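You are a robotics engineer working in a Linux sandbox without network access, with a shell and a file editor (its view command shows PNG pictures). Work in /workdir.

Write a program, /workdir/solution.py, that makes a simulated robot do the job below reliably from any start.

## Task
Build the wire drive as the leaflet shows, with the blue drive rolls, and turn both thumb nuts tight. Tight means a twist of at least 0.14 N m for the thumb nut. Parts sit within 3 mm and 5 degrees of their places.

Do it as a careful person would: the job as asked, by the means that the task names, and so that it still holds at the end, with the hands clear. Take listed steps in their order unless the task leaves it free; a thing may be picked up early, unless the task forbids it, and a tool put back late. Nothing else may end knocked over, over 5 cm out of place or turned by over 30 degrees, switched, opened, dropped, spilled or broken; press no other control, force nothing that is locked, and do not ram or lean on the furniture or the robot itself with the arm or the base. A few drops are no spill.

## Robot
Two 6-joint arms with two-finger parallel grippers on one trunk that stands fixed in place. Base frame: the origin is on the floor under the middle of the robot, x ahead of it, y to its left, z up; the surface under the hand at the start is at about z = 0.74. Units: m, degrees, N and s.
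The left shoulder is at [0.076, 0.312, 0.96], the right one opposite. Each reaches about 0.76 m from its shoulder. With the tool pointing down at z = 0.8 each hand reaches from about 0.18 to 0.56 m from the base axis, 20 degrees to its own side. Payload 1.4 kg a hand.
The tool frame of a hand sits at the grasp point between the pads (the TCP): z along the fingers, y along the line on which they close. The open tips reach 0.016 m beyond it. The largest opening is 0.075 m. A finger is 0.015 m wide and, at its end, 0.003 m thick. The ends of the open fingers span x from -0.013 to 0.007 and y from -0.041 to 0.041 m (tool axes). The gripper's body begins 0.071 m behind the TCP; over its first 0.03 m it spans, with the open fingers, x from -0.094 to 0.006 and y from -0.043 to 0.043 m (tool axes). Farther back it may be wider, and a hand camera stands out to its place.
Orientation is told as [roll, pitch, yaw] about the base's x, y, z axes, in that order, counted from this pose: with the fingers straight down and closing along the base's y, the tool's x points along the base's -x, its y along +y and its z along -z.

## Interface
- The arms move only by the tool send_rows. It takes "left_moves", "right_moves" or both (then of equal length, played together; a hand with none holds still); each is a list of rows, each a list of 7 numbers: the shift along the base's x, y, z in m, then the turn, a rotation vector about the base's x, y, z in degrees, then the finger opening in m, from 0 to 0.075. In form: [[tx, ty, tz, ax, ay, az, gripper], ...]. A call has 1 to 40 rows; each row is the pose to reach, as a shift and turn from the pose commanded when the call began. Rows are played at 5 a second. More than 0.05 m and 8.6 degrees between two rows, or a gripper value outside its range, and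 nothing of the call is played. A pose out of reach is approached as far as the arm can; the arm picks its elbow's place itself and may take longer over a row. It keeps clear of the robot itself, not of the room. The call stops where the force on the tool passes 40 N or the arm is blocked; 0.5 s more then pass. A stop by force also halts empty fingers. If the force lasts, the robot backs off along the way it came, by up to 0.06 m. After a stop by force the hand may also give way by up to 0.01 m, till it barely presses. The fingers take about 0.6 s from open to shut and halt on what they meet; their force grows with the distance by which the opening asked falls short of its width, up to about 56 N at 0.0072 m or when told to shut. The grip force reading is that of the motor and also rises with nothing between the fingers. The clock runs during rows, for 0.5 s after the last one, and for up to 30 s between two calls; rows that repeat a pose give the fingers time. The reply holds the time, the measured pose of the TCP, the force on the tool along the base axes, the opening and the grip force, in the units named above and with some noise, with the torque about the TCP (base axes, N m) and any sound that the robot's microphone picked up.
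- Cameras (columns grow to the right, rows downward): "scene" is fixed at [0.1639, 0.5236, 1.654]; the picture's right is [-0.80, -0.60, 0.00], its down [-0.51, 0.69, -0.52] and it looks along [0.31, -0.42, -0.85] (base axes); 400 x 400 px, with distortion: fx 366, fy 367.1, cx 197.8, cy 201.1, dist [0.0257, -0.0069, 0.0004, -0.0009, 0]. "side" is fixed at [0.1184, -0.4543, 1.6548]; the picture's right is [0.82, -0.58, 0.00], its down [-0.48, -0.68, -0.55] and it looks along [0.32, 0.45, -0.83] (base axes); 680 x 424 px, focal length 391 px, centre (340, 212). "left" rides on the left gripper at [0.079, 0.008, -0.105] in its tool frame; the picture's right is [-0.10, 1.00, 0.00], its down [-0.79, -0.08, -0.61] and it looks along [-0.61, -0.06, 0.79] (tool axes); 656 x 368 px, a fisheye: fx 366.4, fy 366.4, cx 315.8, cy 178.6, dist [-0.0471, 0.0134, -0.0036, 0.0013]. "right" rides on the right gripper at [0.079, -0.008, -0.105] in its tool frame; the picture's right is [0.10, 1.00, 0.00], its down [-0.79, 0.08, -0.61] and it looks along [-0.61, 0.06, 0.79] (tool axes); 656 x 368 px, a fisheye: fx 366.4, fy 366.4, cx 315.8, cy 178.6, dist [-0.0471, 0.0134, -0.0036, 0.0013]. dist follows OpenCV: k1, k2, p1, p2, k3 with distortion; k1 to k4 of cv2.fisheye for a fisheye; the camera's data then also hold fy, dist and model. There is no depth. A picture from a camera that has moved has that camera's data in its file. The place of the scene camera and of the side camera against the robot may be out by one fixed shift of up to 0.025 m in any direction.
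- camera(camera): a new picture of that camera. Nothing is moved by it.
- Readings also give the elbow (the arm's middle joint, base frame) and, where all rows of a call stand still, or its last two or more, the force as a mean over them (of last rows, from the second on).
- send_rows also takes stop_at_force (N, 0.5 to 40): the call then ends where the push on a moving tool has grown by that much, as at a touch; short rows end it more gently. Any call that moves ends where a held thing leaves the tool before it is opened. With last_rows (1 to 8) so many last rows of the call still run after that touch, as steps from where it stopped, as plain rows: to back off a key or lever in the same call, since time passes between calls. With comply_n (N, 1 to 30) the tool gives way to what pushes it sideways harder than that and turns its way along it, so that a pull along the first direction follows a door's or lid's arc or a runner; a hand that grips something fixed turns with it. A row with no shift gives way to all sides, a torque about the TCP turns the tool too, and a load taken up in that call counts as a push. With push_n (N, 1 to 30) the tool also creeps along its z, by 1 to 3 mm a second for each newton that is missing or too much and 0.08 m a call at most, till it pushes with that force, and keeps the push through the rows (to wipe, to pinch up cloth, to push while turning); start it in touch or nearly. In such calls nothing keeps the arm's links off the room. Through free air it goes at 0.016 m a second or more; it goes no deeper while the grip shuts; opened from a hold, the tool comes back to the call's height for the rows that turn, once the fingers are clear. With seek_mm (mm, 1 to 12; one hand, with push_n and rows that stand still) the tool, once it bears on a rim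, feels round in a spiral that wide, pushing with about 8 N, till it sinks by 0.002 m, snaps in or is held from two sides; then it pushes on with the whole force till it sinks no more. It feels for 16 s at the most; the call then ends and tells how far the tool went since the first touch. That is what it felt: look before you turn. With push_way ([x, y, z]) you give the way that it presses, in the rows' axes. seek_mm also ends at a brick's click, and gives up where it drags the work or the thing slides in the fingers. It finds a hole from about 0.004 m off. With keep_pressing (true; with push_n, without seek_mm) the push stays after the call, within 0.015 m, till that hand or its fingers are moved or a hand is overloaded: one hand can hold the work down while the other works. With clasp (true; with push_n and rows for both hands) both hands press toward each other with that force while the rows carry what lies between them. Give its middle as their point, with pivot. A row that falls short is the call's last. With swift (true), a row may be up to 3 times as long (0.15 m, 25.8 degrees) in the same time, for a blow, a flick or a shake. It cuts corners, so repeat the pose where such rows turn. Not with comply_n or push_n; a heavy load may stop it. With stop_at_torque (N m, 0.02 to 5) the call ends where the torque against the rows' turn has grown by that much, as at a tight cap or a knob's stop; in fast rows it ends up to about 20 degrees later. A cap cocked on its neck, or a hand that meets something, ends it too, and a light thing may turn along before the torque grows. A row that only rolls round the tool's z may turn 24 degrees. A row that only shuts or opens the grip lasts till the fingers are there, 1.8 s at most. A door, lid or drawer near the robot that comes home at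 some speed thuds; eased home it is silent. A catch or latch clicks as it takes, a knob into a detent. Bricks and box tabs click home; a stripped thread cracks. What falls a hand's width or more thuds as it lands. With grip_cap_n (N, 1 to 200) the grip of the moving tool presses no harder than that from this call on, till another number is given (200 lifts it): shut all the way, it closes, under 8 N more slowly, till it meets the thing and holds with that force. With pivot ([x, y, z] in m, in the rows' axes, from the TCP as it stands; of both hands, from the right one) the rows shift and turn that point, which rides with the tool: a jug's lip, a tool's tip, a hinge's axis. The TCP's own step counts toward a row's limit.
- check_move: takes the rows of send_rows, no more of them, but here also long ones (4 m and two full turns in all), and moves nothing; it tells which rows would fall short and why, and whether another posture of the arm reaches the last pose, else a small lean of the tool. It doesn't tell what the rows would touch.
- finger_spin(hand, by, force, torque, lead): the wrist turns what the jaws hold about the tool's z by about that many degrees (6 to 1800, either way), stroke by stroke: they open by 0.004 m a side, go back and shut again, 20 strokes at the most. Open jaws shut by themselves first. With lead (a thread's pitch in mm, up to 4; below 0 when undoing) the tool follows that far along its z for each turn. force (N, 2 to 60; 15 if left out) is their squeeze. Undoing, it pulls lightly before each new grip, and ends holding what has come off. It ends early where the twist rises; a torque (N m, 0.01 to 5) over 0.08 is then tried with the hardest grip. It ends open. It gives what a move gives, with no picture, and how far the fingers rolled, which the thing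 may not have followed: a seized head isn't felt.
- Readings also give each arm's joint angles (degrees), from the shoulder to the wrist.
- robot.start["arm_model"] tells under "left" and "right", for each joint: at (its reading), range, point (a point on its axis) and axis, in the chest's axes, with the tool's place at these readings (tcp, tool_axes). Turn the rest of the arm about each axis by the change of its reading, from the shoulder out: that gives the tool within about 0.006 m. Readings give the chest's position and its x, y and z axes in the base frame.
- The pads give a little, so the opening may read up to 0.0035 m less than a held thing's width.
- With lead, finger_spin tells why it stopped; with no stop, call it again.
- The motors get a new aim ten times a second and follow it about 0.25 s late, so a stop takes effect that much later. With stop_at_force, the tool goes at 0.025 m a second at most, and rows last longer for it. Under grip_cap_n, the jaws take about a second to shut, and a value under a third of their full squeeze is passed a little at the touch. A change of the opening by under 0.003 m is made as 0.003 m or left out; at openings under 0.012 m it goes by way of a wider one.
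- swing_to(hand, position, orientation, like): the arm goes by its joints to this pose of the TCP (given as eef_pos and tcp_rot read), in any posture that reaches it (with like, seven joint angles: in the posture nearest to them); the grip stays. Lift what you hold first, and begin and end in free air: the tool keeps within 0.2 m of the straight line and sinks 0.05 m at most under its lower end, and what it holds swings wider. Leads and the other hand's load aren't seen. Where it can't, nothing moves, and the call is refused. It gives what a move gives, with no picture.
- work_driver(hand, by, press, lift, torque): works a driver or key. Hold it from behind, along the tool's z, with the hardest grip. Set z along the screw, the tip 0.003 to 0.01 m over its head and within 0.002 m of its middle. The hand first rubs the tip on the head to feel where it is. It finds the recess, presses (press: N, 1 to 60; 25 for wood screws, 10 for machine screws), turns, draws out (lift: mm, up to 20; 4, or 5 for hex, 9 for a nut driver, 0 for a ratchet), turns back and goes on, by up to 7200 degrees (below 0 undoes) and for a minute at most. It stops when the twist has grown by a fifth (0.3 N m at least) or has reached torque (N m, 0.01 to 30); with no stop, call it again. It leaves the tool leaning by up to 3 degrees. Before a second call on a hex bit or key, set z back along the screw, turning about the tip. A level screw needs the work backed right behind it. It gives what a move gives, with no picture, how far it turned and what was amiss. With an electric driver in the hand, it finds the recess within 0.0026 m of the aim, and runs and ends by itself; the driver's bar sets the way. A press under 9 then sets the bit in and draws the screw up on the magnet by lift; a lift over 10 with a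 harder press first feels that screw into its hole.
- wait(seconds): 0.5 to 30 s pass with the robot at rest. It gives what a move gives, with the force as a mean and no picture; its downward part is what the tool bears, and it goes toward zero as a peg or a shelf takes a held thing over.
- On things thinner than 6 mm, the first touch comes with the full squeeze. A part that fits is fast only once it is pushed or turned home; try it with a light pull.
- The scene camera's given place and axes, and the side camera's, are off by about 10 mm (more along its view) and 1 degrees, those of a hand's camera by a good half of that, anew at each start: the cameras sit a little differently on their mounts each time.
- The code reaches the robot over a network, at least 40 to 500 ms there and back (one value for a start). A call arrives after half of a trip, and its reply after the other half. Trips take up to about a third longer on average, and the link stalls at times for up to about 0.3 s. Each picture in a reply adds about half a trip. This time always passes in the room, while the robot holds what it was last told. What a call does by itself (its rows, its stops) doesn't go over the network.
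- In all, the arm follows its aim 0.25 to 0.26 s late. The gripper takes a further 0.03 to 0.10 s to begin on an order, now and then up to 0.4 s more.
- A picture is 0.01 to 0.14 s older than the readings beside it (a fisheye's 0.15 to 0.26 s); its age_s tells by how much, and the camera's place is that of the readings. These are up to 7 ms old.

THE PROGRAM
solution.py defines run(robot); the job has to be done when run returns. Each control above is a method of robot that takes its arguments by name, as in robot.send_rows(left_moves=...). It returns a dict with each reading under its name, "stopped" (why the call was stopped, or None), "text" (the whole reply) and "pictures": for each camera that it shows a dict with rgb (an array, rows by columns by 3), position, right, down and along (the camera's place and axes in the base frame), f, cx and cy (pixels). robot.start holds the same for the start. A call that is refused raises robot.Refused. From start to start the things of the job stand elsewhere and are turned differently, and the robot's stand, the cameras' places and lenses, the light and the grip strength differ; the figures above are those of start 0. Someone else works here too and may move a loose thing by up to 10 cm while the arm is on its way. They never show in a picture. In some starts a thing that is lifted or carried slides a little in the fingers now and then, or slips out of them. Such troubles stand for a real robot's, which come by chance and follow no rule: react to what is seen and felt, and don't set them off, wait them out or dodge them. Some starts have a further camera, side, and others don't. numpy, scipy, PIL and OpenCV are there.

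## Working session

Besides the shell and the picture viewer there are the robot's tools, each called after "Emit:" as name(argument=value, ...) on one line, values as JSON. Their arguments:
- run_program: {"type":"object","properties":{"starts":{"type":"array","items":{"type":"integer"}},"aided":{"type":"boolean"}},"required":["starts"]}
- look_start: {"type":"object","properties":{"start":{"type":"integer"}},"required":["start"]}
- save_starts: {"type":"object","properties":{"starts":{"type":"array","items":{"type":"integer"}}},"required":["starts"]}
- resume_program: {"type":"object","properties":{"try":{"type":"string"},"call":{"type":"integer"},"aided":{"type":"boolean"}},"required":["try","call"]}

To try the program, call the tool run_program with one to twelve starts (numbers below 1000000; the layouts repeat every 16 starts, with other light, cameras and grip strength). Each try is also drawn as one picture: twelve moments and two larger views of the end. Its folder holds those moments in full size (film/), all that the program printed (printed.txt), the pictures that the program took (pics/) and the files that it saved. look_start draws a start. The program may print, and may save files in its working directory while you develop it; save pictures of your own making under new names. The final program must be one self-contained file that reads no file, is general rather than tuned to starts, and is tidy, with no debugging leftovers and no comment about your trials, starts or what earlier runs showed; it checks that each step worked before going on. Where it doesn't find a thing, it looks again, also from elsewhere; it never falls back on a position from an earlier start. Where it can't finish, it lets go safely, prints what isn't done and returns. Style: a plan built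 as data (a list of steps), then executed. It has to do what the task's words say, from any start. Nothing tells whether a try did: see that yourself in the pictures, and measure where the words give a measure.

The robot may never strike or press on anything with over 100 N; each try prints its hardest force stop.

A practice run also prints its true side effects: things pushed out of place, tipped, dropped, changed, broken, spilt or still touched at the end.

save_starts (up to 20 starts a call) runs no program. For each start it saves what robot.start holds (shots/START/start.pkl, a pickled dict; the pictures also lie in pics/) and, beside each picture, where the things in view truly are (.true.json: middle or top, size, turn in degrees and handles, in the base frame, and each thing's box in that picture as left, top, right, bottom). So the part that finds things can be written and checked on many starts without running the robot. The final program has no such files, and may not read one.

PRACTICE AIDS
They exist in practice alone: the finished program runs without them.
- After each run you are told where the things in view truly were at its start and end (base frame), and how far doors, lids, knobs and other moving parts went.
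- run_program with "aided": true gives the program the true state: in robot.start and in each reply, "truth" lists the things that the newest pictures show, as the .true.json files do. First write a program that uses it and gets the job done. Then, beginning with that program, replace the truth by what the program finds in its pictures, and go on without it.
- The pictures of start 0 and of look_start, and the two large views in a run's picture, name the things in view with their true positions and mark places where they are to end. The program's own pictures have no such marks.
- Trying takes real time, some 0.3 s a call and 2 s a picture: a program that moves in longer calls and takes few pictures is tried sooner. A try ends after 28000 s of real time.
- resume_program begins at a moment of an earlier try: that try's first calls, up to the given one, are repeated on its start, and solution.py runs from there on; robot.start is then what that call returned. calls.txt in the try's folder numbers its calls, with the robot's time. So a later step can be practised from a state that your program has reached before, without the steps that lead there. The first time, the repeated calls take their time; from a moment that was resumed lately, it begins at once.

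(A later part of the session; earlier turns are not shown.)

View /workdir/runs/046_start108/film.png

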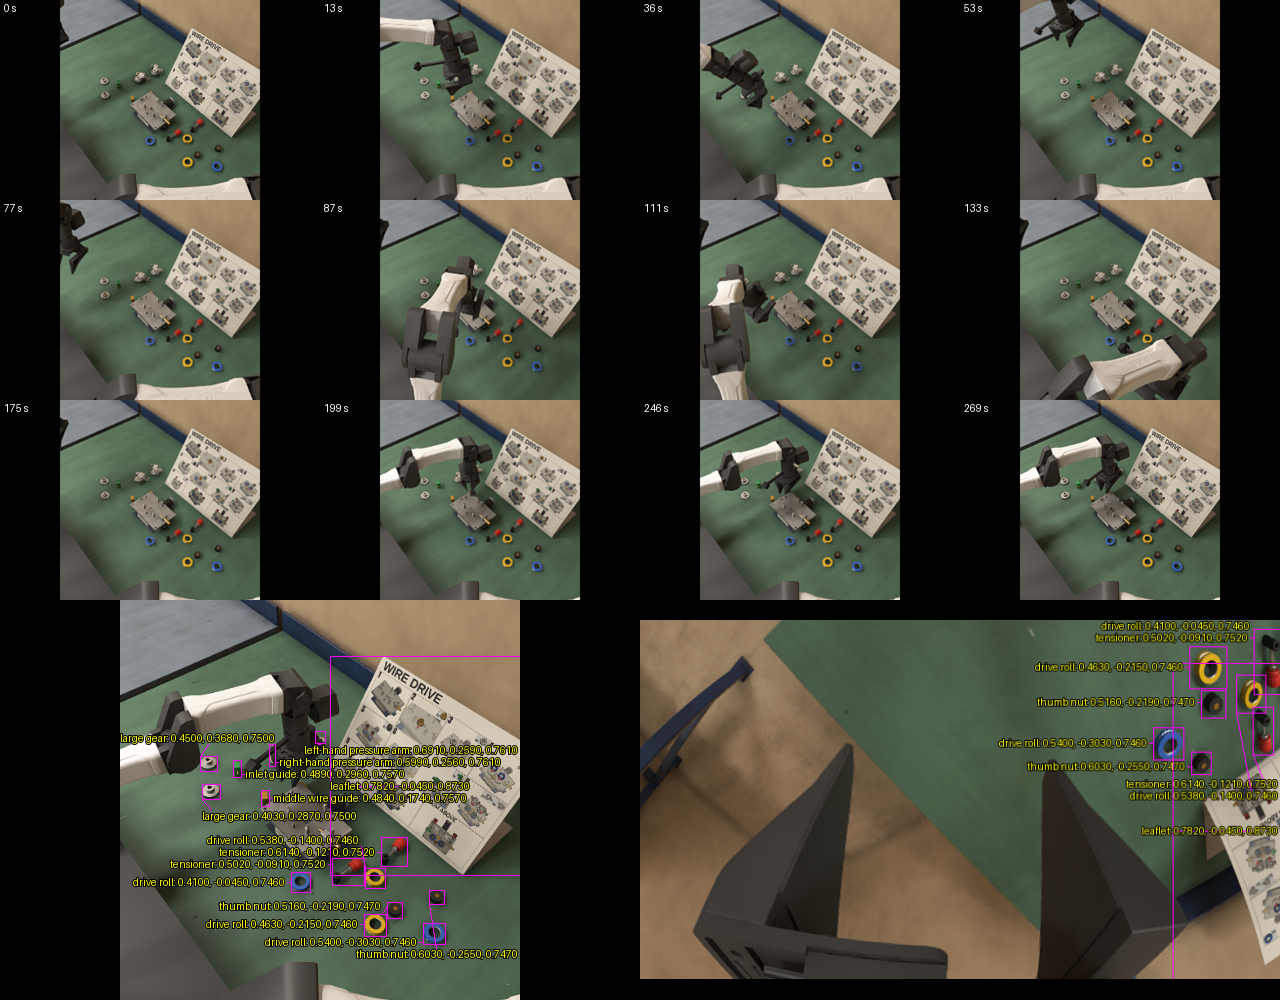

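```bash
cd /workdir; wc -l src/*; cat src/c_hand.py src/h_bench.py
```

```text
    89 src/a_math.py
   126 src/b_shape.py
    46 src/c_hand.py
   124 src/c_parts.py
    90 src/d_kinds.py
   203 src/d_view.py
    63 src/e_chain.py
   208 src/f_arm.py
   196 src/g_find.py
   100 src/h_bench.py
   204 src/i_grips.py
   218 src/j_scout.py
    61 src/k_plan.py
   445 src/l_job.py
  2173 total


# ---------------------------------------------------------------- the hand, in its tool frame

TIP = 18.3
FINGER = {16.0: (-0.8, 2.7), -9.6: (0.7, 7.3), -26.0: (1.7, 14.1), -33.0: (2.1, 17.0),
          -40.0: (2.5, 19.9), -48.0: (3.0, 23.3), -62.0: (3.8, 23.3)}
FINGER_BLOCKS = (((7, 16.0), (-3, 16.0), (7, -9.6), (-28.6, -9.6)),
                 ((7, -9.6), (-28.6, -9.6), (-45, -26.0), (7, -48.0), (-45, -48.0), (7, -62.0), (-45, -62.0)),
                 ((-45, -26.0), (-75, -33.0), (-94, -40.0), (-94, -62.0), (-45, -62.0)))


@functools.lru_cache(maxsize=64)
def hand_shape(opening):
    """Both fingers at this opening, and the gripper's body."""
    s = Shape(1.0)
    for side in (-1, 1):
        def corner(x, z, outer):
            return x, side * (opening / 2 + FINGER[z][outer]), z

        for block in FINGER_BLOCKS:
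            s.block([corner(x, z, outer) for x, z in block for outer in (0, 1)])
        path = [corner(7, z, outer) for z, outer in ((-48.0, 0), (16.0, 0), (16.0, 1), (-9.6, 1), (-48.0, 1), (-62.0, 1))]
        for a, b in list(zip(path, path[1:])) + [(corner(-3, 16.0, 0), end) for end in (corner(7, 16.0, 0), corner(-45, -26.0, 0))]:
            s.line(a, b)
    s.box((-94, 7), (-opening / 2 - 23, opening / 2 + 23), (-72, -62), rims=(), sides=False)
    s.box((-94, 7), (-45, 45), (-101, -66), rims=(), sides=False)
    s.cylinder((-44, 0, -200), 31, 100, rims=(), sides=False)
    return s.done()


@functools.lru_cache(maxsize=64)
def hand_cloud(opening):
    """Points on the hand's surface, close together at the fingertips, for collision checks."""
    points = []
    heights = sorted(FINGER)
    for z in np.r_[TIP, 16:-12:-2.5, -14:-63:-6]:
        far = np.interp(z, (-40, -33, -26, 16), (-94, -75, -45, -3))
        xs = np.linspace(far, 7, max(4, min(9, int((7 - far) / 3.5))))
        for outer in (0, 1):
            y = opening / 2 + np.interp(z, heights, [FINGER[h][outer] for h in heights])
            points += [(x, side * y, z) for x in xs for side in (-1, 1)]
    points += [(x, y, z) for x in np.linspace(-94, 7, 8) for y in np.linspace(-45, 45, 7) for z in (-64, -101)]
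    points += [(79 + x, y, -105 + z) for x in (-16, 0, 16) for y in (-24, -12, 0, 12, 24) for z in (-16, 0, 16)]
    points += [(32 * math.cos(a) - 44, 32 * math.sin(a), z) for a in np.arange(10) * math.pi / 5 for z in range(-120, -221, -25)]
    return np.array(points)


# ---------------------------------------------------------------- what is known of the bench

class Bench:
    """The plate, the loose things and the fitted ones, and the arms' errors as they show against the plate."""

    def __init__(self, arms):
        self.arms = arms
        self.plate = self.leaflet = None
        self.sights, self.loose, self.fitted, self.bare = [], [], {}, []

    @property
    def table(self):
        return self.plate[2, 3] + TABLE

    def assembly(self, plate=None, without=None):
        plate = self.plate if plate is None else plate
        return [(PLATE, plate)] + [(t.kind.shape, plate @ t.place) for t in self.fitted.values() if t is not without]

    def fixtures(self):
        return [(PLATFORM, np.eye(4))] + ([] if self.leaflet is None else [(LEAFLET, self.leaflet)])

    def solids(self, without=None):
        loose = [(t.kind.shape, t.place) for t in self.loose if t is not without and not t.lost]
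        return self.assembly(without=without) + self.fixtures() + loose

    def add_sight(self, view, found):
        """Takes in one more view of the plate, and fits the plate's place and both arms' errors to all of them."""
        weight = inv(inv(found.information + belief(50, 20)) * 2 + inv(belief(0.3, 0.1)))
        self.plate = self.plate if self.sights else upright(found.place)
        self.sights.append((view.arm, view.angles, inv(found.place) @ view.tool, weight))
        state = np.r_[self.plate[:3, 3], heading(self.plate), np.concatenate([arm.errors for arm in self.arms])]
        usual = np.r_[0, 0, TABLE_HEIGHT - TABLE, 0, np.tile(USUAL_ERRORS, len(self.arms))]
        prior = np.r_[0, 0, 1.5 ** -2, 0, np.tile(ERROR_SPREADS ** -2.0, len(self.arms))]
        size = len(USUAL_ERRORS)
        for round_ in range(3):
            left, right = np.diag(prior), -prior * (state - usual)
            for arm, angles, seen, weight in self.sights:
                own = np.r_[0:4, 4 + size * self.arms.index(arm) + np.arange(size)]

                def miss(x):
                    return untwist(seen @ inv(arm.true(angles, x[4:])) @ pose(x[:3], turn("z", x[3])))

                now = miss(state[own])
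                slope = np.array([miss(state[own] + 0.01 * e) - now for e in np.eye(4 + size)]).T * 100
                trust = weight / (1 + now @ weight @ now / 40) if round_ else weight
                left[np.ix_(own, own)] += slope.T @ trust @ slope
                right[own] -= slope.T @ trust @ now
            state = state + np.linalg.solve(left, right)
        self.plate = pose(state[:3], turn("z", state[3]))
        for arm, errors in zip(self.arms, state[4:].reshape(-1, size)):
            arm.set_errors(errors)

    def room(self, points, without=None, enough=20.0):
        """The least distance of the points from the table and from all that stands on it or hangs over it."""
        table = min(self.table, math.inf if without is None else without.place[2, 3])
        least = min(enough, points[:, 2].min() - table + 6)
        low, high = points.min(0), points.max(0)
        for shape, place in self.solids(without):
            centre = apply(place, shape.centre)
            if norm(centre - np.clip(centre, low, high)) < shape.radius + enough:
                near = points[norm(points - centre, axis=1) < shape.radius + enough]
                if len(near):
                    doubt = 12 * (shape is LEAFLET) + 5 * (shape is PLATFORM)
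                    distance = shape.distance(apply(inv(place), near)).min()
                    least = min(least, max(distance - doubt, distance / 3 - doubt / 9))
        return least

    def route(self, arm, goal, cloud):
        """The corners of the lowest way up, across and down on which these points of the tool keep clear."""
        routes = []
        for pull, level in itertools.product((0, 90, 180), TABLE_HEIGHT + np.array([62, 100, 116, 145, 185, 235])):
            first, last = (arm.drawn_in(shift(z=max(0, level - apply(end, cloud)[:, 2].min())) @ end) for end in (arm.aim, goal))
            across = arm.way(last, begin=first, step=20)
            middle = across[len(across) // 2]
            corners = [first] + [pose(unit((arm.chain.base - middle[:3, 3]) * (1, 1, 0)) * pull) @ middle] * (pull > 0) + [last]
            tools = [first] + arm.way(*corners[1:], begin=first, step=20)
            routes.append((min(self.room(apply(tool, cloud)) for tool in tools), corners))
            if routes[-1][0] > 14:
                break
        return max(routes, key=lambda route: route[0])[1]

    def travel(self, arm, goal, opening=None):
        """Sends the other arm home, then takes this one over all that is in the way to the goal."""
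        for other in self.arms:
            if other is not arm and norm(other.aim[:3, 3] - other.home[:3, 3]) > 30:
                self.move(other, other.home)
        self.move(arm, goal, opening)
        arm.rest()

    def move(self, arm, goal, opening=None):
        cloud, load = hand_cloud(round(max(arm.opening, opening or 0))), arm.load
        if load is not None:
            cloud = np.vstack([cloud, apply(load.held, load.kind.shape.skin[::3])])
        corners = []
        for corner in self.route(arm, goal, cloud):
            if min(norm(corner[:3, 3] - end[:3, 3]) for end in (arm.aim, goal)) > 3:
                corners += [corner] * 3
        arm.go(*corners, goal, opening=opening, step=40.0 if load is None else 24.0)
```

```bash
cd /workdir; cat src/f_arm.py; cat src/c_parts.py
```

```text
# ---------------------------------------------------------------- moving one arm

# The joints stick within about these angles of their aim. Shaking the aim by as much lets them creep to it.
STICKING = np.array([0.28, 0.62, -0.52, 0.6, 0.4, 0.45])
STIFFNESS = np.array([1400.0, 1400, 1500, 165, 165, 165])  # N mm per degree
FADING = (2.2, -2.0, 1.8, -1.6, 1.4, -1.2, 1.0, -0.8, 0.0, 0.0)
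TABLE_HEIGHT = 740.0
LEAST_BEND = 12.0
DEGREES = np.r_[np.ones(3), np.full(3, math.pi / 180)]
# What the readings miss: the six joints' offsets, the flange's shift and turn, and the foot's shift and tilt.
USUAL_ERRORS = np.r_[0, -0.25, 0.6, 0.25, 0, 0, -1.1, 0.2, -4.0, 0, 0.15, 0, 0, 0, -4, 0, -0.95]
ERROR_SPREADS = np.r_[0.6, 0.5, 0.6, 2.8, 2.0, 1.6, 1.3, 0.9, 1.0, 0.25, 0.25, 0.2, 11, 4, 4, 0.35, 0.3]


class Trouble(Exception):
    """A step did not work out."""


def read_pose(reply, side):
    roll, pitch, yaw = reply[side + "_tcp_rot"]
    return pose(np.array(reply[side + "_eef_pos"]) * 1000, turn("z", yaw) @ turn("y", pitch) @ turn("x", roll) @ DOWN)


def pointing(yaw, tilt):
    """The tool pointing down, then tipped away from its camera and turned about the upright."""
    return turn("z", yaw) @ turn("y", -tilt) @ DOWN


def mount_of(view, tool, opening):
    """The camera's true pose in the tool's frame, from where the fingers show in its picture."""
    view.frame = given = inv(tool) @ view.given
    shape, fits = hand_shape(round(opening)), []
    for depth in (-14, -7, 0, 7, 14):
        place = pose(given[:3, 2] * depth)
        for _, old, new in best_slides(view, shape, place, (), 50, 2):
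            start = pose(place[:3, 3] + (view.rays(new) - view.rays(old)) * 110)
            fits.append(fit([view], shape, start, belief(7, 0.35), expected=np.eye(4), sigmas=(4, 3, 2, 1.4, 1, 0.8)))
    return inv(max(fits, key=lambda f: f.score).place) @ given


def flex(angles):
    """How far the joints give under the arm's weight beyond what their motors read."""
    upper, fore, hand = np.sin(np.radians(np.cumsum(angles[1:4])))
    return np.array([0, 0.67 * upper + 0.39 * fore + 0.12 * hand, -0.48 * fore - 0.15 * hand, 0.7 * hand, 0, 0])


class Arm:
    """Moves the tool to true poses, making up for the joints' friction and for the errors of their readings."""

    def __init__(self, robot, side, start):
        self.robot, self.side = robot, side
        self.chain = Chain(start, side)
        self.set_errors(USUAL_ERRORS)
        self.sag = np.array([0, -0.2, -0.12, 0, 0, 0])
        self.update(start)
        self.command, self.lead, self.load = self.read, np.zeros(6), None
        self.outward = 1 if side == "left" else -1
        self.home = self.polar(40 * self.outward, 270, TABLE_HEIGHT + 250, 0)
        self.asked = min(self.opening, 75.0)
        self.lens = View(start["pictures"][side])
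        self.mount = mount_of(self.lens, self.read, self.opening)

    def polar(self, bearing, radius, height, tilt, yaw=0):
        """The tool's pose this far from the arm's foot, facing away from it."""
        return pose(apply(pose(self.chain.base, turn("z", bearing)), (radius, 0, height)), pointing(bearing + yaw, tilt))

    def update(self, reply):
        self.reply = reply
        self.read = read_pose(reply, self.side)
        self.opening = reply[self.side + "_opening"] * 1000
        self.moment = np.array(reply[self.side + "_moment"], float)

    def foot(self, errors):
        middle = self.chain.base + (0, 0, TABLE_HEIGHT + 130)
        return pose(middle) @ twist(np.r_[errors[12:], 0] * DEGREES) @ pose(-middle)

    def true(self, angles, errors):
        """The tool's pose at these readings."""
        return self.foot(errors) @ self.chain.forward(angles + errors[:6] + flex(angles)) @ twist(errors[6:12] * DEGREES)

    def angles(self, tool):
        """The readings at which the tool truly has this pose."""
        q = self.chain.solve(self.from_foot @ tool @ self.from_flange) - self.errors[:6]
        return q - flex(q - flex(q))

    def drawn_in(self, tool):
        """The pose, moved toward the arm's foot as far as it takes to bring it within reach."""
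        inward = pose(unit((self.chain.base - tool[:3, 3]) * (1, 1, 0)) * 2)
        for _ in range(100):
            if self.angles(tool)[2] > LEAST_BEND:
                break
            tool = inward @ tool
        return tool

    def set_errors(self, errors):
        self.errors, self.from_foot, self.from_flange = errors, inv(self.foot(errors)), inv(twist(errors[6:12] * DEGREES))

    @property
    def tool(self):
        return self.true(self.chain.solve(self.read), self.errors)

    @property
    def aim(self):
        return self.true(self.chain.solve(self.command) - self.lead, self.errors)

    def look(self):
        view = View(self.robot.camera(camera=self.side)["pictures"][self.side])
        view.arm, view.angles, view.hand = self, self.chain.solve(self.read), hand_shape(round(self.opening))
        return self.placed(view)

    def placed(self, view):
        """Sets the view's pose by what is now known of the arm."""
        view.tool = self.true(view.angles, self.errors)
        view.frame = view.tool @ self.mount
        view.covers = [(view.hand, view.tool)]
        return view

    def lead_for(self, angles, press):
        """How far the joints' aims must lead to bear the load's weight, and to press its foot down with this force."""
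        if self.load is None:
            return self.sag.copy()
        moved, points, axes = self.chain.frames(angles)
        place, kind = moved @ self.chain.tool @ self.load.held, self.load.kind
        middle, foot = (cross(axes, point - points)[:, 2] for point in apply(place, (kind.shape.centre, (0, 0, 0))))
        return self.sag + (middle * kind.weight - foot * press) / STIFFNESS

    def play(self, tools, shakes=(), opening=None, presses=0.0, **options):
        """Sends the poses as rows, the last of them shaken."""
        self.asked = self.asked if opening is None else float(np.clip(opening, 0, 75))
        shakes = np.r_[np.zeros(len(tools) - len(shakes)), shakes]
        low, high = (self.chain.range + (2, -2)).T
        size = 3 if options.get("swift") else 1
        last, commands = self.chain.solve(self.command), [self.command]
        for tool, shake, press in zip(tools, shakes, np.broadcast_to(presses, len(tools))):
            q = self.angles(tool)
            self.lead = self.lead_for(q, press)
            q = np.clip(q + self.lead + STICKING * shake, low + (0, 0, 5, 0, 0, 0), high)
            for count in itertools.count(1):
                steps = commands[-1:] + [self.chain.forward(last + (q - last) * (k + 1) / count) for k in range(count)]
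                if all(norm((b - a)[:3, 3]) < 48 * size and angle(b @ inv(a)) < 8.4 * size for a, b in zip(steps, steps[1:])):
                    break
            last, commands = q, commands + steps[1:]
        del commands[0]
        for first in range(0, len(commands), 40):
            part = commands[first:first + 40]
            rows = [[*((c[:3, 3] - self.command[:3, 3]) / 1000).tolist(),
                     *np.degrees(rotvec(c @ inv(self.command))).tolist(), self.asked / 1000] for c in part]
            self.update(self.robot.send_rows(**{self.side + "_moves": rows}, **options))
            self.command = part[-1]
            if self.reply["stopped"] or "out of reach" in self.reply["text"]:
                self.command, self.lead = self.read, np.zeros(6)
                return False
        return True

    def way(self, *goals, step=40.0, begin=None):
        """Poses along straight lines that bend round the arm's own foot, turning as the joints do."""
        here, tools = self.aim if begin is None else begin, []
        for goal in goals:
            a, b = self.angles(here), self.angles(goal)
            turned = sum(angle(self.chain.forward(a + (b - a) * (k + 1) / 4) @ inv(self.chain.forward(a + (b - a) * k / 4)))
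                         for k in range(4))
            count = max(math.ceil(norm(goal[:3, 3] - here[:3, 3]) / step), math.ceil(turned / 6.5),
                        math.ceil(np.abs(b - a).max() / 9), 1)
            least = min(330, *(norm((end[:3, 3] - self.chain.base)[:2]) for end in (here, goal)))
            for share in np.arange(1, count) / count:
                point = here[:3, 3] + share * (goal[:3, 3] - here[:3, 3]) - self.chain.base
                point[:2] *= max(1, least / norm(point[:2]))
                tools.append(pose(point + self.chain.base, self.true(a + share * (b - a), self.errors)))
            tools.append(goal)
            here = goal
        return tools

    def follow(self, tools, shakes=(), opening=None):
        if not self.play(tools, shakes, opening):
            raise Trouble("the %s arm stopped short: %s" % (self.side, self.reply["stopped"] or "out of reach"))

    def go(self, *goals, opening=None, step=40.0):
        """Goes there with gentle starts and stops, which don't set the arm swinging."""
        ends = [self.angles(tool) for tool in [self.aim] * 5 + self.way(*goals, step=step) + [goals[-1]] * 5]
        angles = np.vstack([np.linspace(a, b, int(np.abs(b - a).max() / 10) + 2)[1:] for a, b in zip(ends, ends[1:])])
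        eased = [np.average(angles[k:k + 5], axis=0, weights=(1, 2, 3, 2, 1)) for k in range(len(angles) - 4)]
        self.follow([self.true(q, self.errors) for q in eased], opening=opening)

    def rest(self):
        """Waits till the arm has stopped swinging: a picture is older than the readings beside it."""
        moves = [math.inf]
        while max(moves[-2:]) > 0.6 and len(moves) < 14:
            before = self.read
            self.update(self.robot.wait(seconds=(0.8, 0.5)[len(moves) % 2]))
            moves.append(norm((self.read - before)[:3, 3]))
        LOG("rest", *np.round(moves[1:], 1))

    def settle(self, *goals, step=3.5, free=False):
        """Creeps there and comes to rest in the middle of the friction, so that further small moves are exact.

        What the joints then lack is added to their sag, unless it is so much that the hand may be touching something.
        """
        tools = self.way(*goals, step=step)
        self.follow(tools + [goals[-1]] * len(FADING), np.r_[1.3 * (-1.0) ** np.arange(len(tools), 0, -1), FADING])
        miss = self.chain.solve(self.command) - self.chain.solve(self.read) - self.lead
        LOG("settled", self.side, miss, self.sag, self.chain.solve(self.read)[2])
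        if free or np.abs(miss).max() < 1.0:
            self.sag += 0.6 * np.clip(miss, -2, 2) - 0.25 * np.clip(miss, -0.7, 0.7)

    def grip(self, opening, **options):
        self.play([self.aim], opening=opening, **options)


# ---------------------------------------------------------------- the wire drive
# The plate's frame: x along the wire from inlet to outlet, y towards the motor, z up from its top face.
# A part's frame has its origin in its foot, under its bore where it has one, and lies like the plate's when fitted.

TABLE = -50.0
STUD_TOP = 28.1
SMALL_PIN = (0.0, -33.5)
STUDS = ((-31.0, -20.2), (31.0, -20.2))
ARM_PINS = ((-14.0, 46.2), (14.0, 46.2))
SIDE_PINS = ((-69.9, 19.2), (69.9, 19.2))
MIDDLE_POCKET, INLET_POCKET = (0.0, 0.0), (-68.9, 0.0)


def plate_shape():
    s = Shape(2.0)
    s.box((-87.9, 87.9), (-57.9, 61.9), (-11.4, 0))
    s.cylinder((*SMALL_PIN, 0), 3.9, 14.5)
    for side, stud, arm_pin, side_pin in zip((-1, 1), STUDS, ARM_PINS, SIDE_PINS):
        s.ring((side * 79.9, -49.7, 0), 3.85)
        s.cylinder((*stud, 0), 4.95, 20)
        s.cylinder((*stud, 20), 3.65, 8.1, rims=(1,))
        s.cylinder((*arm_pin, 0), 3.9, 28.9)
        s.cylinder((*side_pin, 0), 2.9, 21)
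    for (x, y), (a, b) in ((MIDDLE_POCKET, (12.4, 7.35)), (INLET_POCKET, (10.3, 8.35))):
        s.loop(np.c_[rectangle((x - a, x + a), (y - b, y + b)), np.zeros(4)])
    s.box((60.1, 77.4), (-7.45, 7.45), (0, 21.8))
    s.cylinder((77.4, 0, 14.4), 5.25, 32.1, "x")
    s.cylinder((48, 0, 14.4), 2.1, 12.1, "x")
    s.cylinder((0, 43, -28.8), 16.4, 78.2, "y", rims=(1,))
    s.box((-36.8, 36.8), (-47.6, 43), (-44.7, -11.4), rims=(), sides=False)
    s.box((-69.9, 69.9), (-57.5, 60), (TABLE, -44.7), rims=(1,), sides=False)
    s.box((-98, 98), (-11, 11), (TABLE, -42), rims=(), sides=False)
    return s.done()


def gear_shape(teeth, tip, root, hub, bore, height):
    s = Shape(0.9)
    a = (np.arange(teeth)[:, None] + (-0.39, -0.12, 0.12, 0.39)).ravel() * 2 * math.pi / teeth
    r = np.tile((root, tip, tip, root), teeth)
    s.loop(np.c_[r * np.cos(a), r * np.sin(a), np.full(len(a), 8.3)])
    s.cylinder((0, 0, 0), root + 0.5, 8.2, rims=(), sides=False)
    s.cylinder((0, 0, 8.3), hub, height - 8.3, rims=(1,))
    s.ring((0, 0, height), bore)
    return s.done()


def roll_shape():
    s = Shape(1.2)
    s.cylinder((0, 0, 0.3), 19.95, 11.3)
    s.ring((0, 0, 11.6), 11.35)
    for z in (4.85, 7.15):
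        s.ring((0, 0, z), 19.95)
    return s.done()


def nut_shape():
    s = Shape(0.9)
    s.cylinder((0, 0, 0.3), 13.1, 14.5)
    s.ring((0, 0, 14.8), 4.5)
    return s.done()


def middle_guide_shape():
    s = Shape(1.2)
    s.box((-11.85, 11.85), (-6.87, 6.87), (0.2, 33.8))
    return s.done()


def inlet_guide_shape():
    s = Shape(1.2)
    s.box((-9.78, 9.78), (-7.72, 7.72), (0.1, 33.9))
    s.cylinder((9.78, 0, 20.8), 1.7, 10.9, "x", rims=(1,))
    s.cylinder((-22, 0, 20.8), 4.5, 12.2, "x", rims=(1,), sides=False)
    s.cylinder((-22, 0, 20.8), 7.25, 3, "x", rims=(0,), sides=False)
    return s.done()


def arm_shape(side):
    """A pressure arm whose fork points to that side."""
    s = Shape(1.2)
    flip = np.array([side, 1])
    cheek = np.array([(10.2, 5.4), (6.6, -25.9), (9.4, -34.1), (14.6, -36.7), (22.4, -36.0), (42.2, -3.4), (42.2, 5.4)])
    s.cylinder((0, 0, 0), 10.6, 27.4, rims=(1,))
    s.ring((0, 0, 27.4), 4.2)
    s.prism(rectangle((15.9, 39.6), (-8.1, 3.7)) * flip, 27.9, 42)
    s.cylinder((side * 16.7, -26, 8.2), 20, 11)
    s.ring((side * 16.7, -26, 27.9), 4.9)
    s.prism(cheek * flip, 22.5, 27.9, rims=(1,), sides=False)
    s.prism(cheek * flip, 0, 4.7, rims=(), sides=False)
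    for z in (4.7, 22.5):
        s.line((*cheek[4] * flip, z), (*cheek[5] * flip, z))
    s.prism(rectangle((10.2, 42.2), (-4.5, 5.4)) * flip, 0, 22.5, rims=(), sides=False)
    s.prism(rectangle((42.2, 66), (-4.5, 5.6)) * flip, 0, 7.4)
    for prong in ((42.2, 51.9), (60.2, 66)):
        s.prism(rectangle(prong, (-4.5, 5.6)) * flip, 7.4, 21.3, rims=(1,))
    return s.done()


def tensioner_shape():
    s = Shape(1.2)
    s.cylinder((0, 0, 0.3), 8.1, 23.3)
    s.ring((0, 0, 23.6), 3.35)
    s.cylinder((0, 7, 12), 2.2, 28, "y", rims=())
    s.cylinder((0, 35, 12), 6.3, 5.5, "y")
    s.cylinder((0, 40.5, 12), 11.55, 22.8, "y")
    return s.done()


def leaflet_shape():
    """The sheet leans back from the x axis, on a flat foot."""
    s = Shape(8.0)
    sheet = np.array([(-210, 0, 0), (210, 0, 0), (210, 134, 265), (-210, 134, 265)], float)
    s.loop(sheet)
    s.block(np.vstack([sheet, [(-210, 193, 0), (210, 193, 0)]]))
    return s.done()


def platform_shape():
    """The board that carries the arms, in the base frame."""
    s = Shape(50.0)
    s.box((-75, 172), (-432, 432), (840, 893))
    return s.done()
```

```bash
cd /workdir; cat src/i_grips.py src/k_plan.py
```

```text
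# ---------------------------------------------------------------- choosing arm and grip

TILTS = (-24, -16, -8, 0, 8, 16, 24, 28, 32, 36, 40, 44, 48, 52)
PICKING_GAP, TIGHT_GAP, PLACING_GAP = 14, 9, 7
START_TURN = 25


class Grip:
    """The tool's pose in a part's frame. Grips of one style differ only by a turn that the part doesn't show.

    A fallen part can also be held by its top and foot; ends is then the frame in which closing, tilt and floor count.
    """

    def __init__(self, kind, closing, tilt, floor, back=0, ends=None):
        self.frame = shift(*kind.hold) if ends is None else ends
        self.width, self.flat = (kind.widths[closing], kind.flat) if ends is None else (kind.height - 0.3, True)
        tool = pointing(closing, tilt)
        tips, pad = apply(tool, ((7, 0, TIP), (-3, 0, TIP))), apply(tool, (1, 0, 12))
        self.tool = self.frame @ shift(-pad[0], -pad[1], floor - tips[:, 2].min()) @ tool @ shift(z=-back)
        self.closing, self.tilt, self.floor = closing, tilt, floor
        self.style = (tilt, floor, 0 if kind.round else closing)
        self.cost = ((tilt - 10) / 22) ** 2 + (floor - kind.floors[0]) / 6


@functools.lru_cache(maxsize=None)
def grips_of(kind):
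    """The grips in which only the pads touch the part."""
    grips = [Grip(kind, *choice) for choice in itertools.product(kind.widths, TILTS, kind.floors)]
    return [grip for grip in grips if all(kind.shape.distance(apply(grip.tool, hand_cloud(round(grip.width + gap)))).min() > 0.9
                                          for gap in (5, PICKING_GAP))]


def strain(arm, tool):
    """How awkward this pose is for the arm: 0 is easy, from 1 on it is out of bounds."""
    q = arm.angles(tool)
    margin = np.r_[np.delete(q - arm.chain.range[:, 0], 2), arm.chain.range[:, 1] - q].min()
    wrist = apply(tool, arm.chain.wrist) - arm.chain.base
    return max(0.0, (48 - q[2]) / (48 - LEAST_BEND), (22 - margin) / 18, (260 - norm(wrist[:2])) / 100)


def effort(arm, tool):
    worst, q = strain(arm, tool), arm.angles(tool)
    return math.inf if worst >= 1 else 3 * worst ** 2 + (q[5] / 110) ** 2 + (max(0, 90 - q[2]) / 70) ** 2


def cost_of(bench, arm, tool, opening, without):
    """The effort of this pose, and more where the hand comes near to something, there or on its way up."""
    cost = effort(arm, tool)
    if cost == math.inf:
        return cost
    cloud = hand_cloud(round(opening))
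    tools = [shift(z=rise) @ tool for rise in (0, 12, 25)] + [arm.drawn_in(shift(z=rise) @ tool) for rise in (50, 90)]
    room = bench.room(np.vstack([apply(t, cloud) for t in tools]), without, 7.0)
    return math.inf if room < 0.8 else cost + (7 - room) ** 2 / 10


def blindness(bench, thing, place, eye):
    """The share of the thing that other things would hide from this eye."""
    points = apply(place, thing.kind.shape.skin[::9])
    hidden = np.zeros(len(points), bool)
    for shape, where in bench.solids(thing):
        hidden |= shape.hides(apply(inv(where), eye), apply(inv(where), points))
    return hidden.mean()


def cost_at(bench, arm, thing, tool, opening, place=None):
    """The cost of holding the thing from this pose: more where the camera can't see it, or such a grip has failed."""
    cost = cost_of(bench, arm, tool, opening, thing)
    if cost < math.inf:
        cost += 4 * blindness(bench, thing, thing.place if place is None else place, (tool @ arm.mount)[:3, 3]) ** 2
        cost += sum(1.5 for other, tried in thing.failures if other is arm and angle(tool @ inv(tried)) < 25)
    return cost


def holds(bench, thing, place, gap):
    """The arms and grips that can hold the thing at this place, as (cost, arm, grip), best first.

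    On the plate the elbow has to be well bent, also while a nut is turned: a stretched arm follows badly.
    """
    options = []
    for arm, grip in itertools.product(bench.arms, grips_of(thing.kind)):
        cost = cost_at(bench, arm, thing, place @ grip.tool, grip.width + gap, place) + grip.cost / 2
        if cost < math.inf:
            if gap == PLACING_GAP:
                tools = [place @ turn("z", a) @ grip.tool for a in ((-START_TURN, START_TURN) if thing.kind is NUT else (0,))]
                cost += max(max(0, 54 - arm.angles(t)[2]) ** 2 / 60 + 20 * (strain(arm, t) >= 1) for t in tools)
            options.append((cost, arm, grip))
    return sorted(options, key=lambda option: option[0])


class Way:
    """One carry: this arm takes the thing with this grip and brings it to the end, which is its seat if final."""

    def __init__(self, cost, arm, grip, thing, end, final=True):
        self.cost, self.arm, self.grip, self.thing, self.end, self.final = cost, arm, grip, thing, end, final


def direct_ways(thing, end, takes, puts):
    best = {(arm, grip.style): (cost, grip) for cost, arm, grip in reversed(puts)}
    return [Way(cost + best[arm, grip.style][0], arm, grip, thing, end @ turn("z", best[arm, grip.style][1].closing - grip.closing))
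            for cost, arm, grip in takes if (arm, grip.style) in best]


def free_places(bench, thing):
    """Places on bare mat, each in several turns, where the thing would be well clear of all else."""
    kind = thing.kind
    around = 34 + kind.shape.radius
    ring = np.array([(r * math.cos(a), r * math.sin(a), 6) for r in np.linspace(0, around, 5) for a in np.arange(24) * math.pi / 12])
    return [pose(point, upright(thing.place)) @ turn("z", yaw)
            for point in bench.bare if bench.room(point + ring, thing) > 2 for yaw in range(0, 360, 45)]


def relay_ways(bench, thing, takes, puts, gap):
    """Ways to set the thing down where one of the grips in puts can take it up again."""
    def varied(options):
        return list({(arm, grip.tilt, grip.closing // 90): (cost, arm, grip) for cost, arm, grip in reversed(options[:80])}.values())

    def best(options, place):
        return min(((cost + effort(arm, place @ grip.tool), cost, arm, grip) for cost, arm, grip in options), key=lambda o: o[0])

    takes, puts = (sorted(varied(options), key=lambda o: o[0])[:8] for options in (takes, puts))
    standing = thing.kind.tipped((0, 0, 0))
    legs = sorted(((best(takes, place @ standing), best(puts, place @ standing), place @ standing) for place in free_places(bench, thing)),
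                  key=lambda leg: leg[0][0] + leg[1][0] + norm(leg[2][:2, 3] - thing.place[:2, 3]) / 500)
    return [Way(sum(cost + cost_of(bench, arm, place @ grip.tool, grip.width + gap, thing) for _, cost, arm, grip in (first, last)),
                first[2], first[3], thing, place, False) for first, last, place in legs[:20]]


def fallen_grips(thing, closing, tilt, gap, ends=None):
    """The grips of this closing and tilt whose pads get hold of a fallen thing, as (cost, grip), best first."""
    kind, lowest, options = thing.kind, thing.kind.levels(thing.place)[0], []
    for floor, back in itertools.product(np.arange(kind.height, -8, -2.5), (0, 3, 6)):
        grip = Grip(kind, closing, tilt, floor, back, ends)
        cloud, pads = hand_cloud(round(grip.width + gap)), itertools.product((-2, 2, 6), (1 - grip.width / 2, grip.width / 2 - 1), (7, 11, 15))
        touch = np.mean(kind.shape.distance(apply(grip.tool, list(pads))) < 0.3)
        if touch >= 0.3 and apply(thing.place @ grip.tool, cloud)[:, 2].min() > lowest + 1:
            clear = min(kind.shape.distance(apply(pose(thing.place[2, :3] * rise) @ grip.tool, cloud)).min() for rise in (0, 6, 12, 20))
            options += [(2 * (1 - touch) + max(0, 3 - clear) ** 2 / 2, grip)] * bool(clear > 1)
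    return sorted(options, key=lambda option: option[0])


def end_grips(thing, gap):
    """The best grips by top and foot of a thing that lies on its side."""
    kind, up = thing.kind, unit(thing.place[2, :3] * (1, 1, 0) + 1e-9)
    middle = np.array([*kind.hold, kind.height / 2])
    ends = pose(middle - up * (apply(thing.place, middle)[2] - kind.levels(thing.place)[0]), np.c_[(-up[1], up[0], 0), (0, 0, 1), up])
    return [option for closing, tilt in itertools.product((0, 180), TILTS) if abs(thing.place[2, 2]) < 0.2
            for option in fallen_grips(thing, closing, tilt, gap, ends)[:1]]


def turned_up(thing, grips, gap):
    """The ways to set a fallen thing down from these grips, as (cost, grip, pose): nearly upright, or on its side if it is upside down."""
    for (cost, grip), slant in itertools.product(grips, range(0, 19, 3)):
        end = thing.kind.tipped(grip.tool[:3, 1] * math.radians(math.copysign(slant + 90 * (lean(thing.place) > 135), grip.tilt)))
        if apply(end @ grip.tool, hand_cloud(round(grip.width + gap)))[:, 2].min() > 4:
            yield cost + (slant / 12) ** 2, grip, end


def righting_ways(bench, thing, relay, gap):
    """Ways to stand a fallen thing up on the mat; or to lay it elsewhere first, where that is much easier."""
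    def takes(options):
        found = [(cost + cost_at(bench, arm, thing, thing.place @ grip.tool, grip.width + gap), arm, grip, end)
                 for cost, grip, end in options for arm in bench.arms]
        return sorted((take for take in found if take[0] < math.inf), key=lambda take: take[0])[:8]

    def carries(options, ahead):
        legs = sorted(((cost + later + norm(place[:2, 3] - thing.place[:2, 3]) / 500, effort(arm, place @ end @ grip.tool), arm, grip, place @ end)
                       for place, later in zip(places, ahead) for cost, arm, grip, end in options), key=lambda leg: leg[0] + leg[1])
        return [Way(cost + 5 + cost_of(bench, arm, end @ grip.tool, grip.width + gap, thing), arm, grip, thing, end, False)
                for cost, _, arm, grip, end in legs[:60]]

    places, turns, moves = free_places(bench, thing), [], end_grips(thing, gap)
    lying = inv(pose((*thing.middle[:2], thing.kind.levels(thing.place)[0]), upright(thing.place))) @ thing.place
    for closing, tilt in itertools.product(thing.kind.widths, range(-178, 180, 4)):
        _, across, along = (thing.place @ pointing(closing, tilt))[2, :3]
        if abs(across) < 0.2 and along < -0.55:
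            grips = fallen_grips(thing, closing, tilt, gap)
            moves += grips[:1]
            turns += sorted(turned_up(thing, grips[:6], gap), key=lambda option: option[0])[:1]
    ways = carries(takes(turns), np.zeros(len(places)))
    if min((way.cost for way in ways), default=math.inf) > (13 if relay else 1e6):
        turns = sorted(turns, key=lambda option: option[0])[:6]
        ahead = [min(((cost + effort(arm, place @ lying @ grip.tool), cost, arm, grip) for cost, grip, _ in turns for arm in bench.arms),
                     key=lambda option: option[0], default=(math.inf,) * 4) for place in places]
        ahead = [math.inf if guess > 6 else 3 + cost + cost_of(bench, arm, place @ lying @ grip.tool, grip.width + gap, thing)
                 for place, (guess, cost, arm, grip) in zip(places, ahead)]
        ways += carries(takes((cost, grip, lying) for cost, grip in moves), ahead)
    return ways


def best_way(bench, things, seat, relay, gap):
    """The easiest way to bring one of the things to the seat, by way of the mat where that is much easier; or None."""
    ways, options = [], []
    for thing in things:
        takes, puts = holds(bench, thing, thing.place, gap), holds(bench, thing, seat, PLACING_GAP)
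        ways += direct_ways(thing, seat, takes, puts) if takes or not thing.fallen else righting_ways(bench, thing, relay, gap)
        options += [(thing, takes, puts)] * bool(takes and puts)
    least = min((way.cost for way in ways), default=math.inf)
    for thing, takes, puts in options:
        if least == math.inf or relay and takes[0][0] + puts[0][0] + 2.5 < least:
            ways += [way for way in relay_ways(bench, thing, takes, puts, gap) if way.cost + 2.5 < least]
    return min((way for way in ways if way.cost < math.inf), key=lambda way: way.cost, default=None)


# ---------------------------------------------------------------- the plan, in the leaflet's order

class Seat:
    """Where a part sits on the plate, and how high over that it first meets its pin or pocket.

    A part with a swing goes on turned by that many degrees and is then swung shut. A tensioner locks an arm.
    """

    def __init__(self, kind, place, entry, swing=0.0, locks=None):
        self.kind, self.place, self.entry, self.swing, self.locks = kind, place, entry, swing, locks


SEATS = {
    "small gear": Seat(SMALL_GEAR, shift(*SMALL_PIN, 0), 14.5),
    "left large gear": Seat(LARGE_GEAR, shift(*STUDS[0], 0), 28.1),
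    "right large gear": Seat(LARGE_GEAR, shift(*STUDS[1], 0), 28.1),
    "left blue roll": Seat(BLUE_ROLL, shift(*STUDS[0], 8.3), 11.7),
    "right blue roll": Seat(BLUE_ROLL, shift(*STUDS[1], 8.3), 11.7),
    "left thumb nut": Seat(NUT, shift(*STUDS[0], 20.3), 7.8),
    "right thumb nut": Seat(NUT, shift(*STUDS[1], 20.3), 7.8),
    "middle guide": Seat(MIDDLE_GUIDE, shift(*MIDDLE_POCKET, -6.5), 6.5),
    "inlet guide": Seat(INLET_GUIDE, shift(*INLET_POCKET, -6.5), 6.5),
    "left pressure arm": Seat(LEFT_ARM, shift(*ARM_PINS[0], 0), 28.9, swing=-5.0),
    "right pressure arm": Seat(RIGHT_ARM, shift(*ARM_PINS[1], 0), 28.9, swing=5.0),
    "left tensioner": Seat(TENSIONER, shift(*SIDE_PINS[0], 0), 21.0, locks="left pressure arm"),
    "right tensioner": Seat(TENSIONER, shift(*SIDE_PINS[1], 0), 21.0, locks="right pressure arm"),
}


class Step:
    """One of the job's actions, done with the part of this label."""

    def __init__(self, action, label):
        seat = SEATS[label]
        self.action, self.label = action, label
        self.kind, self.seat, self.entry, self.swing, self.locks = seat.kind, seat.place, seat.entry, seat.swing, seat.locks


PLAN = [
    Step("fit", "small gear"),
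    Step("fit", "left large gear"),
    Step("fit", "right large gear"),
    Step("fit", "left blue roll"),
    Step("fit", "right blue roll"),
    Step("start", "left thumb nut"),
    Step("tighten", "left thumb nut"),
    Step("start", "right thumb nut"),
    Step("tighten", "right thumb nut"),
    Step("fit", "middle guide"),
    Step("fit", "inlet guide"),
    Step("fit", "left pressure arm"),
    Step("fit", "right pressure arm"),
    Step("fit", "left tensioner"),
    Step("fit", "right tensioner"),
    Step("review", "left pressure arm"),
    Step("review", "left tensioner"),
    Step("review", "right pressure arm"),
    Step("review", "right tensioner"),
]
```

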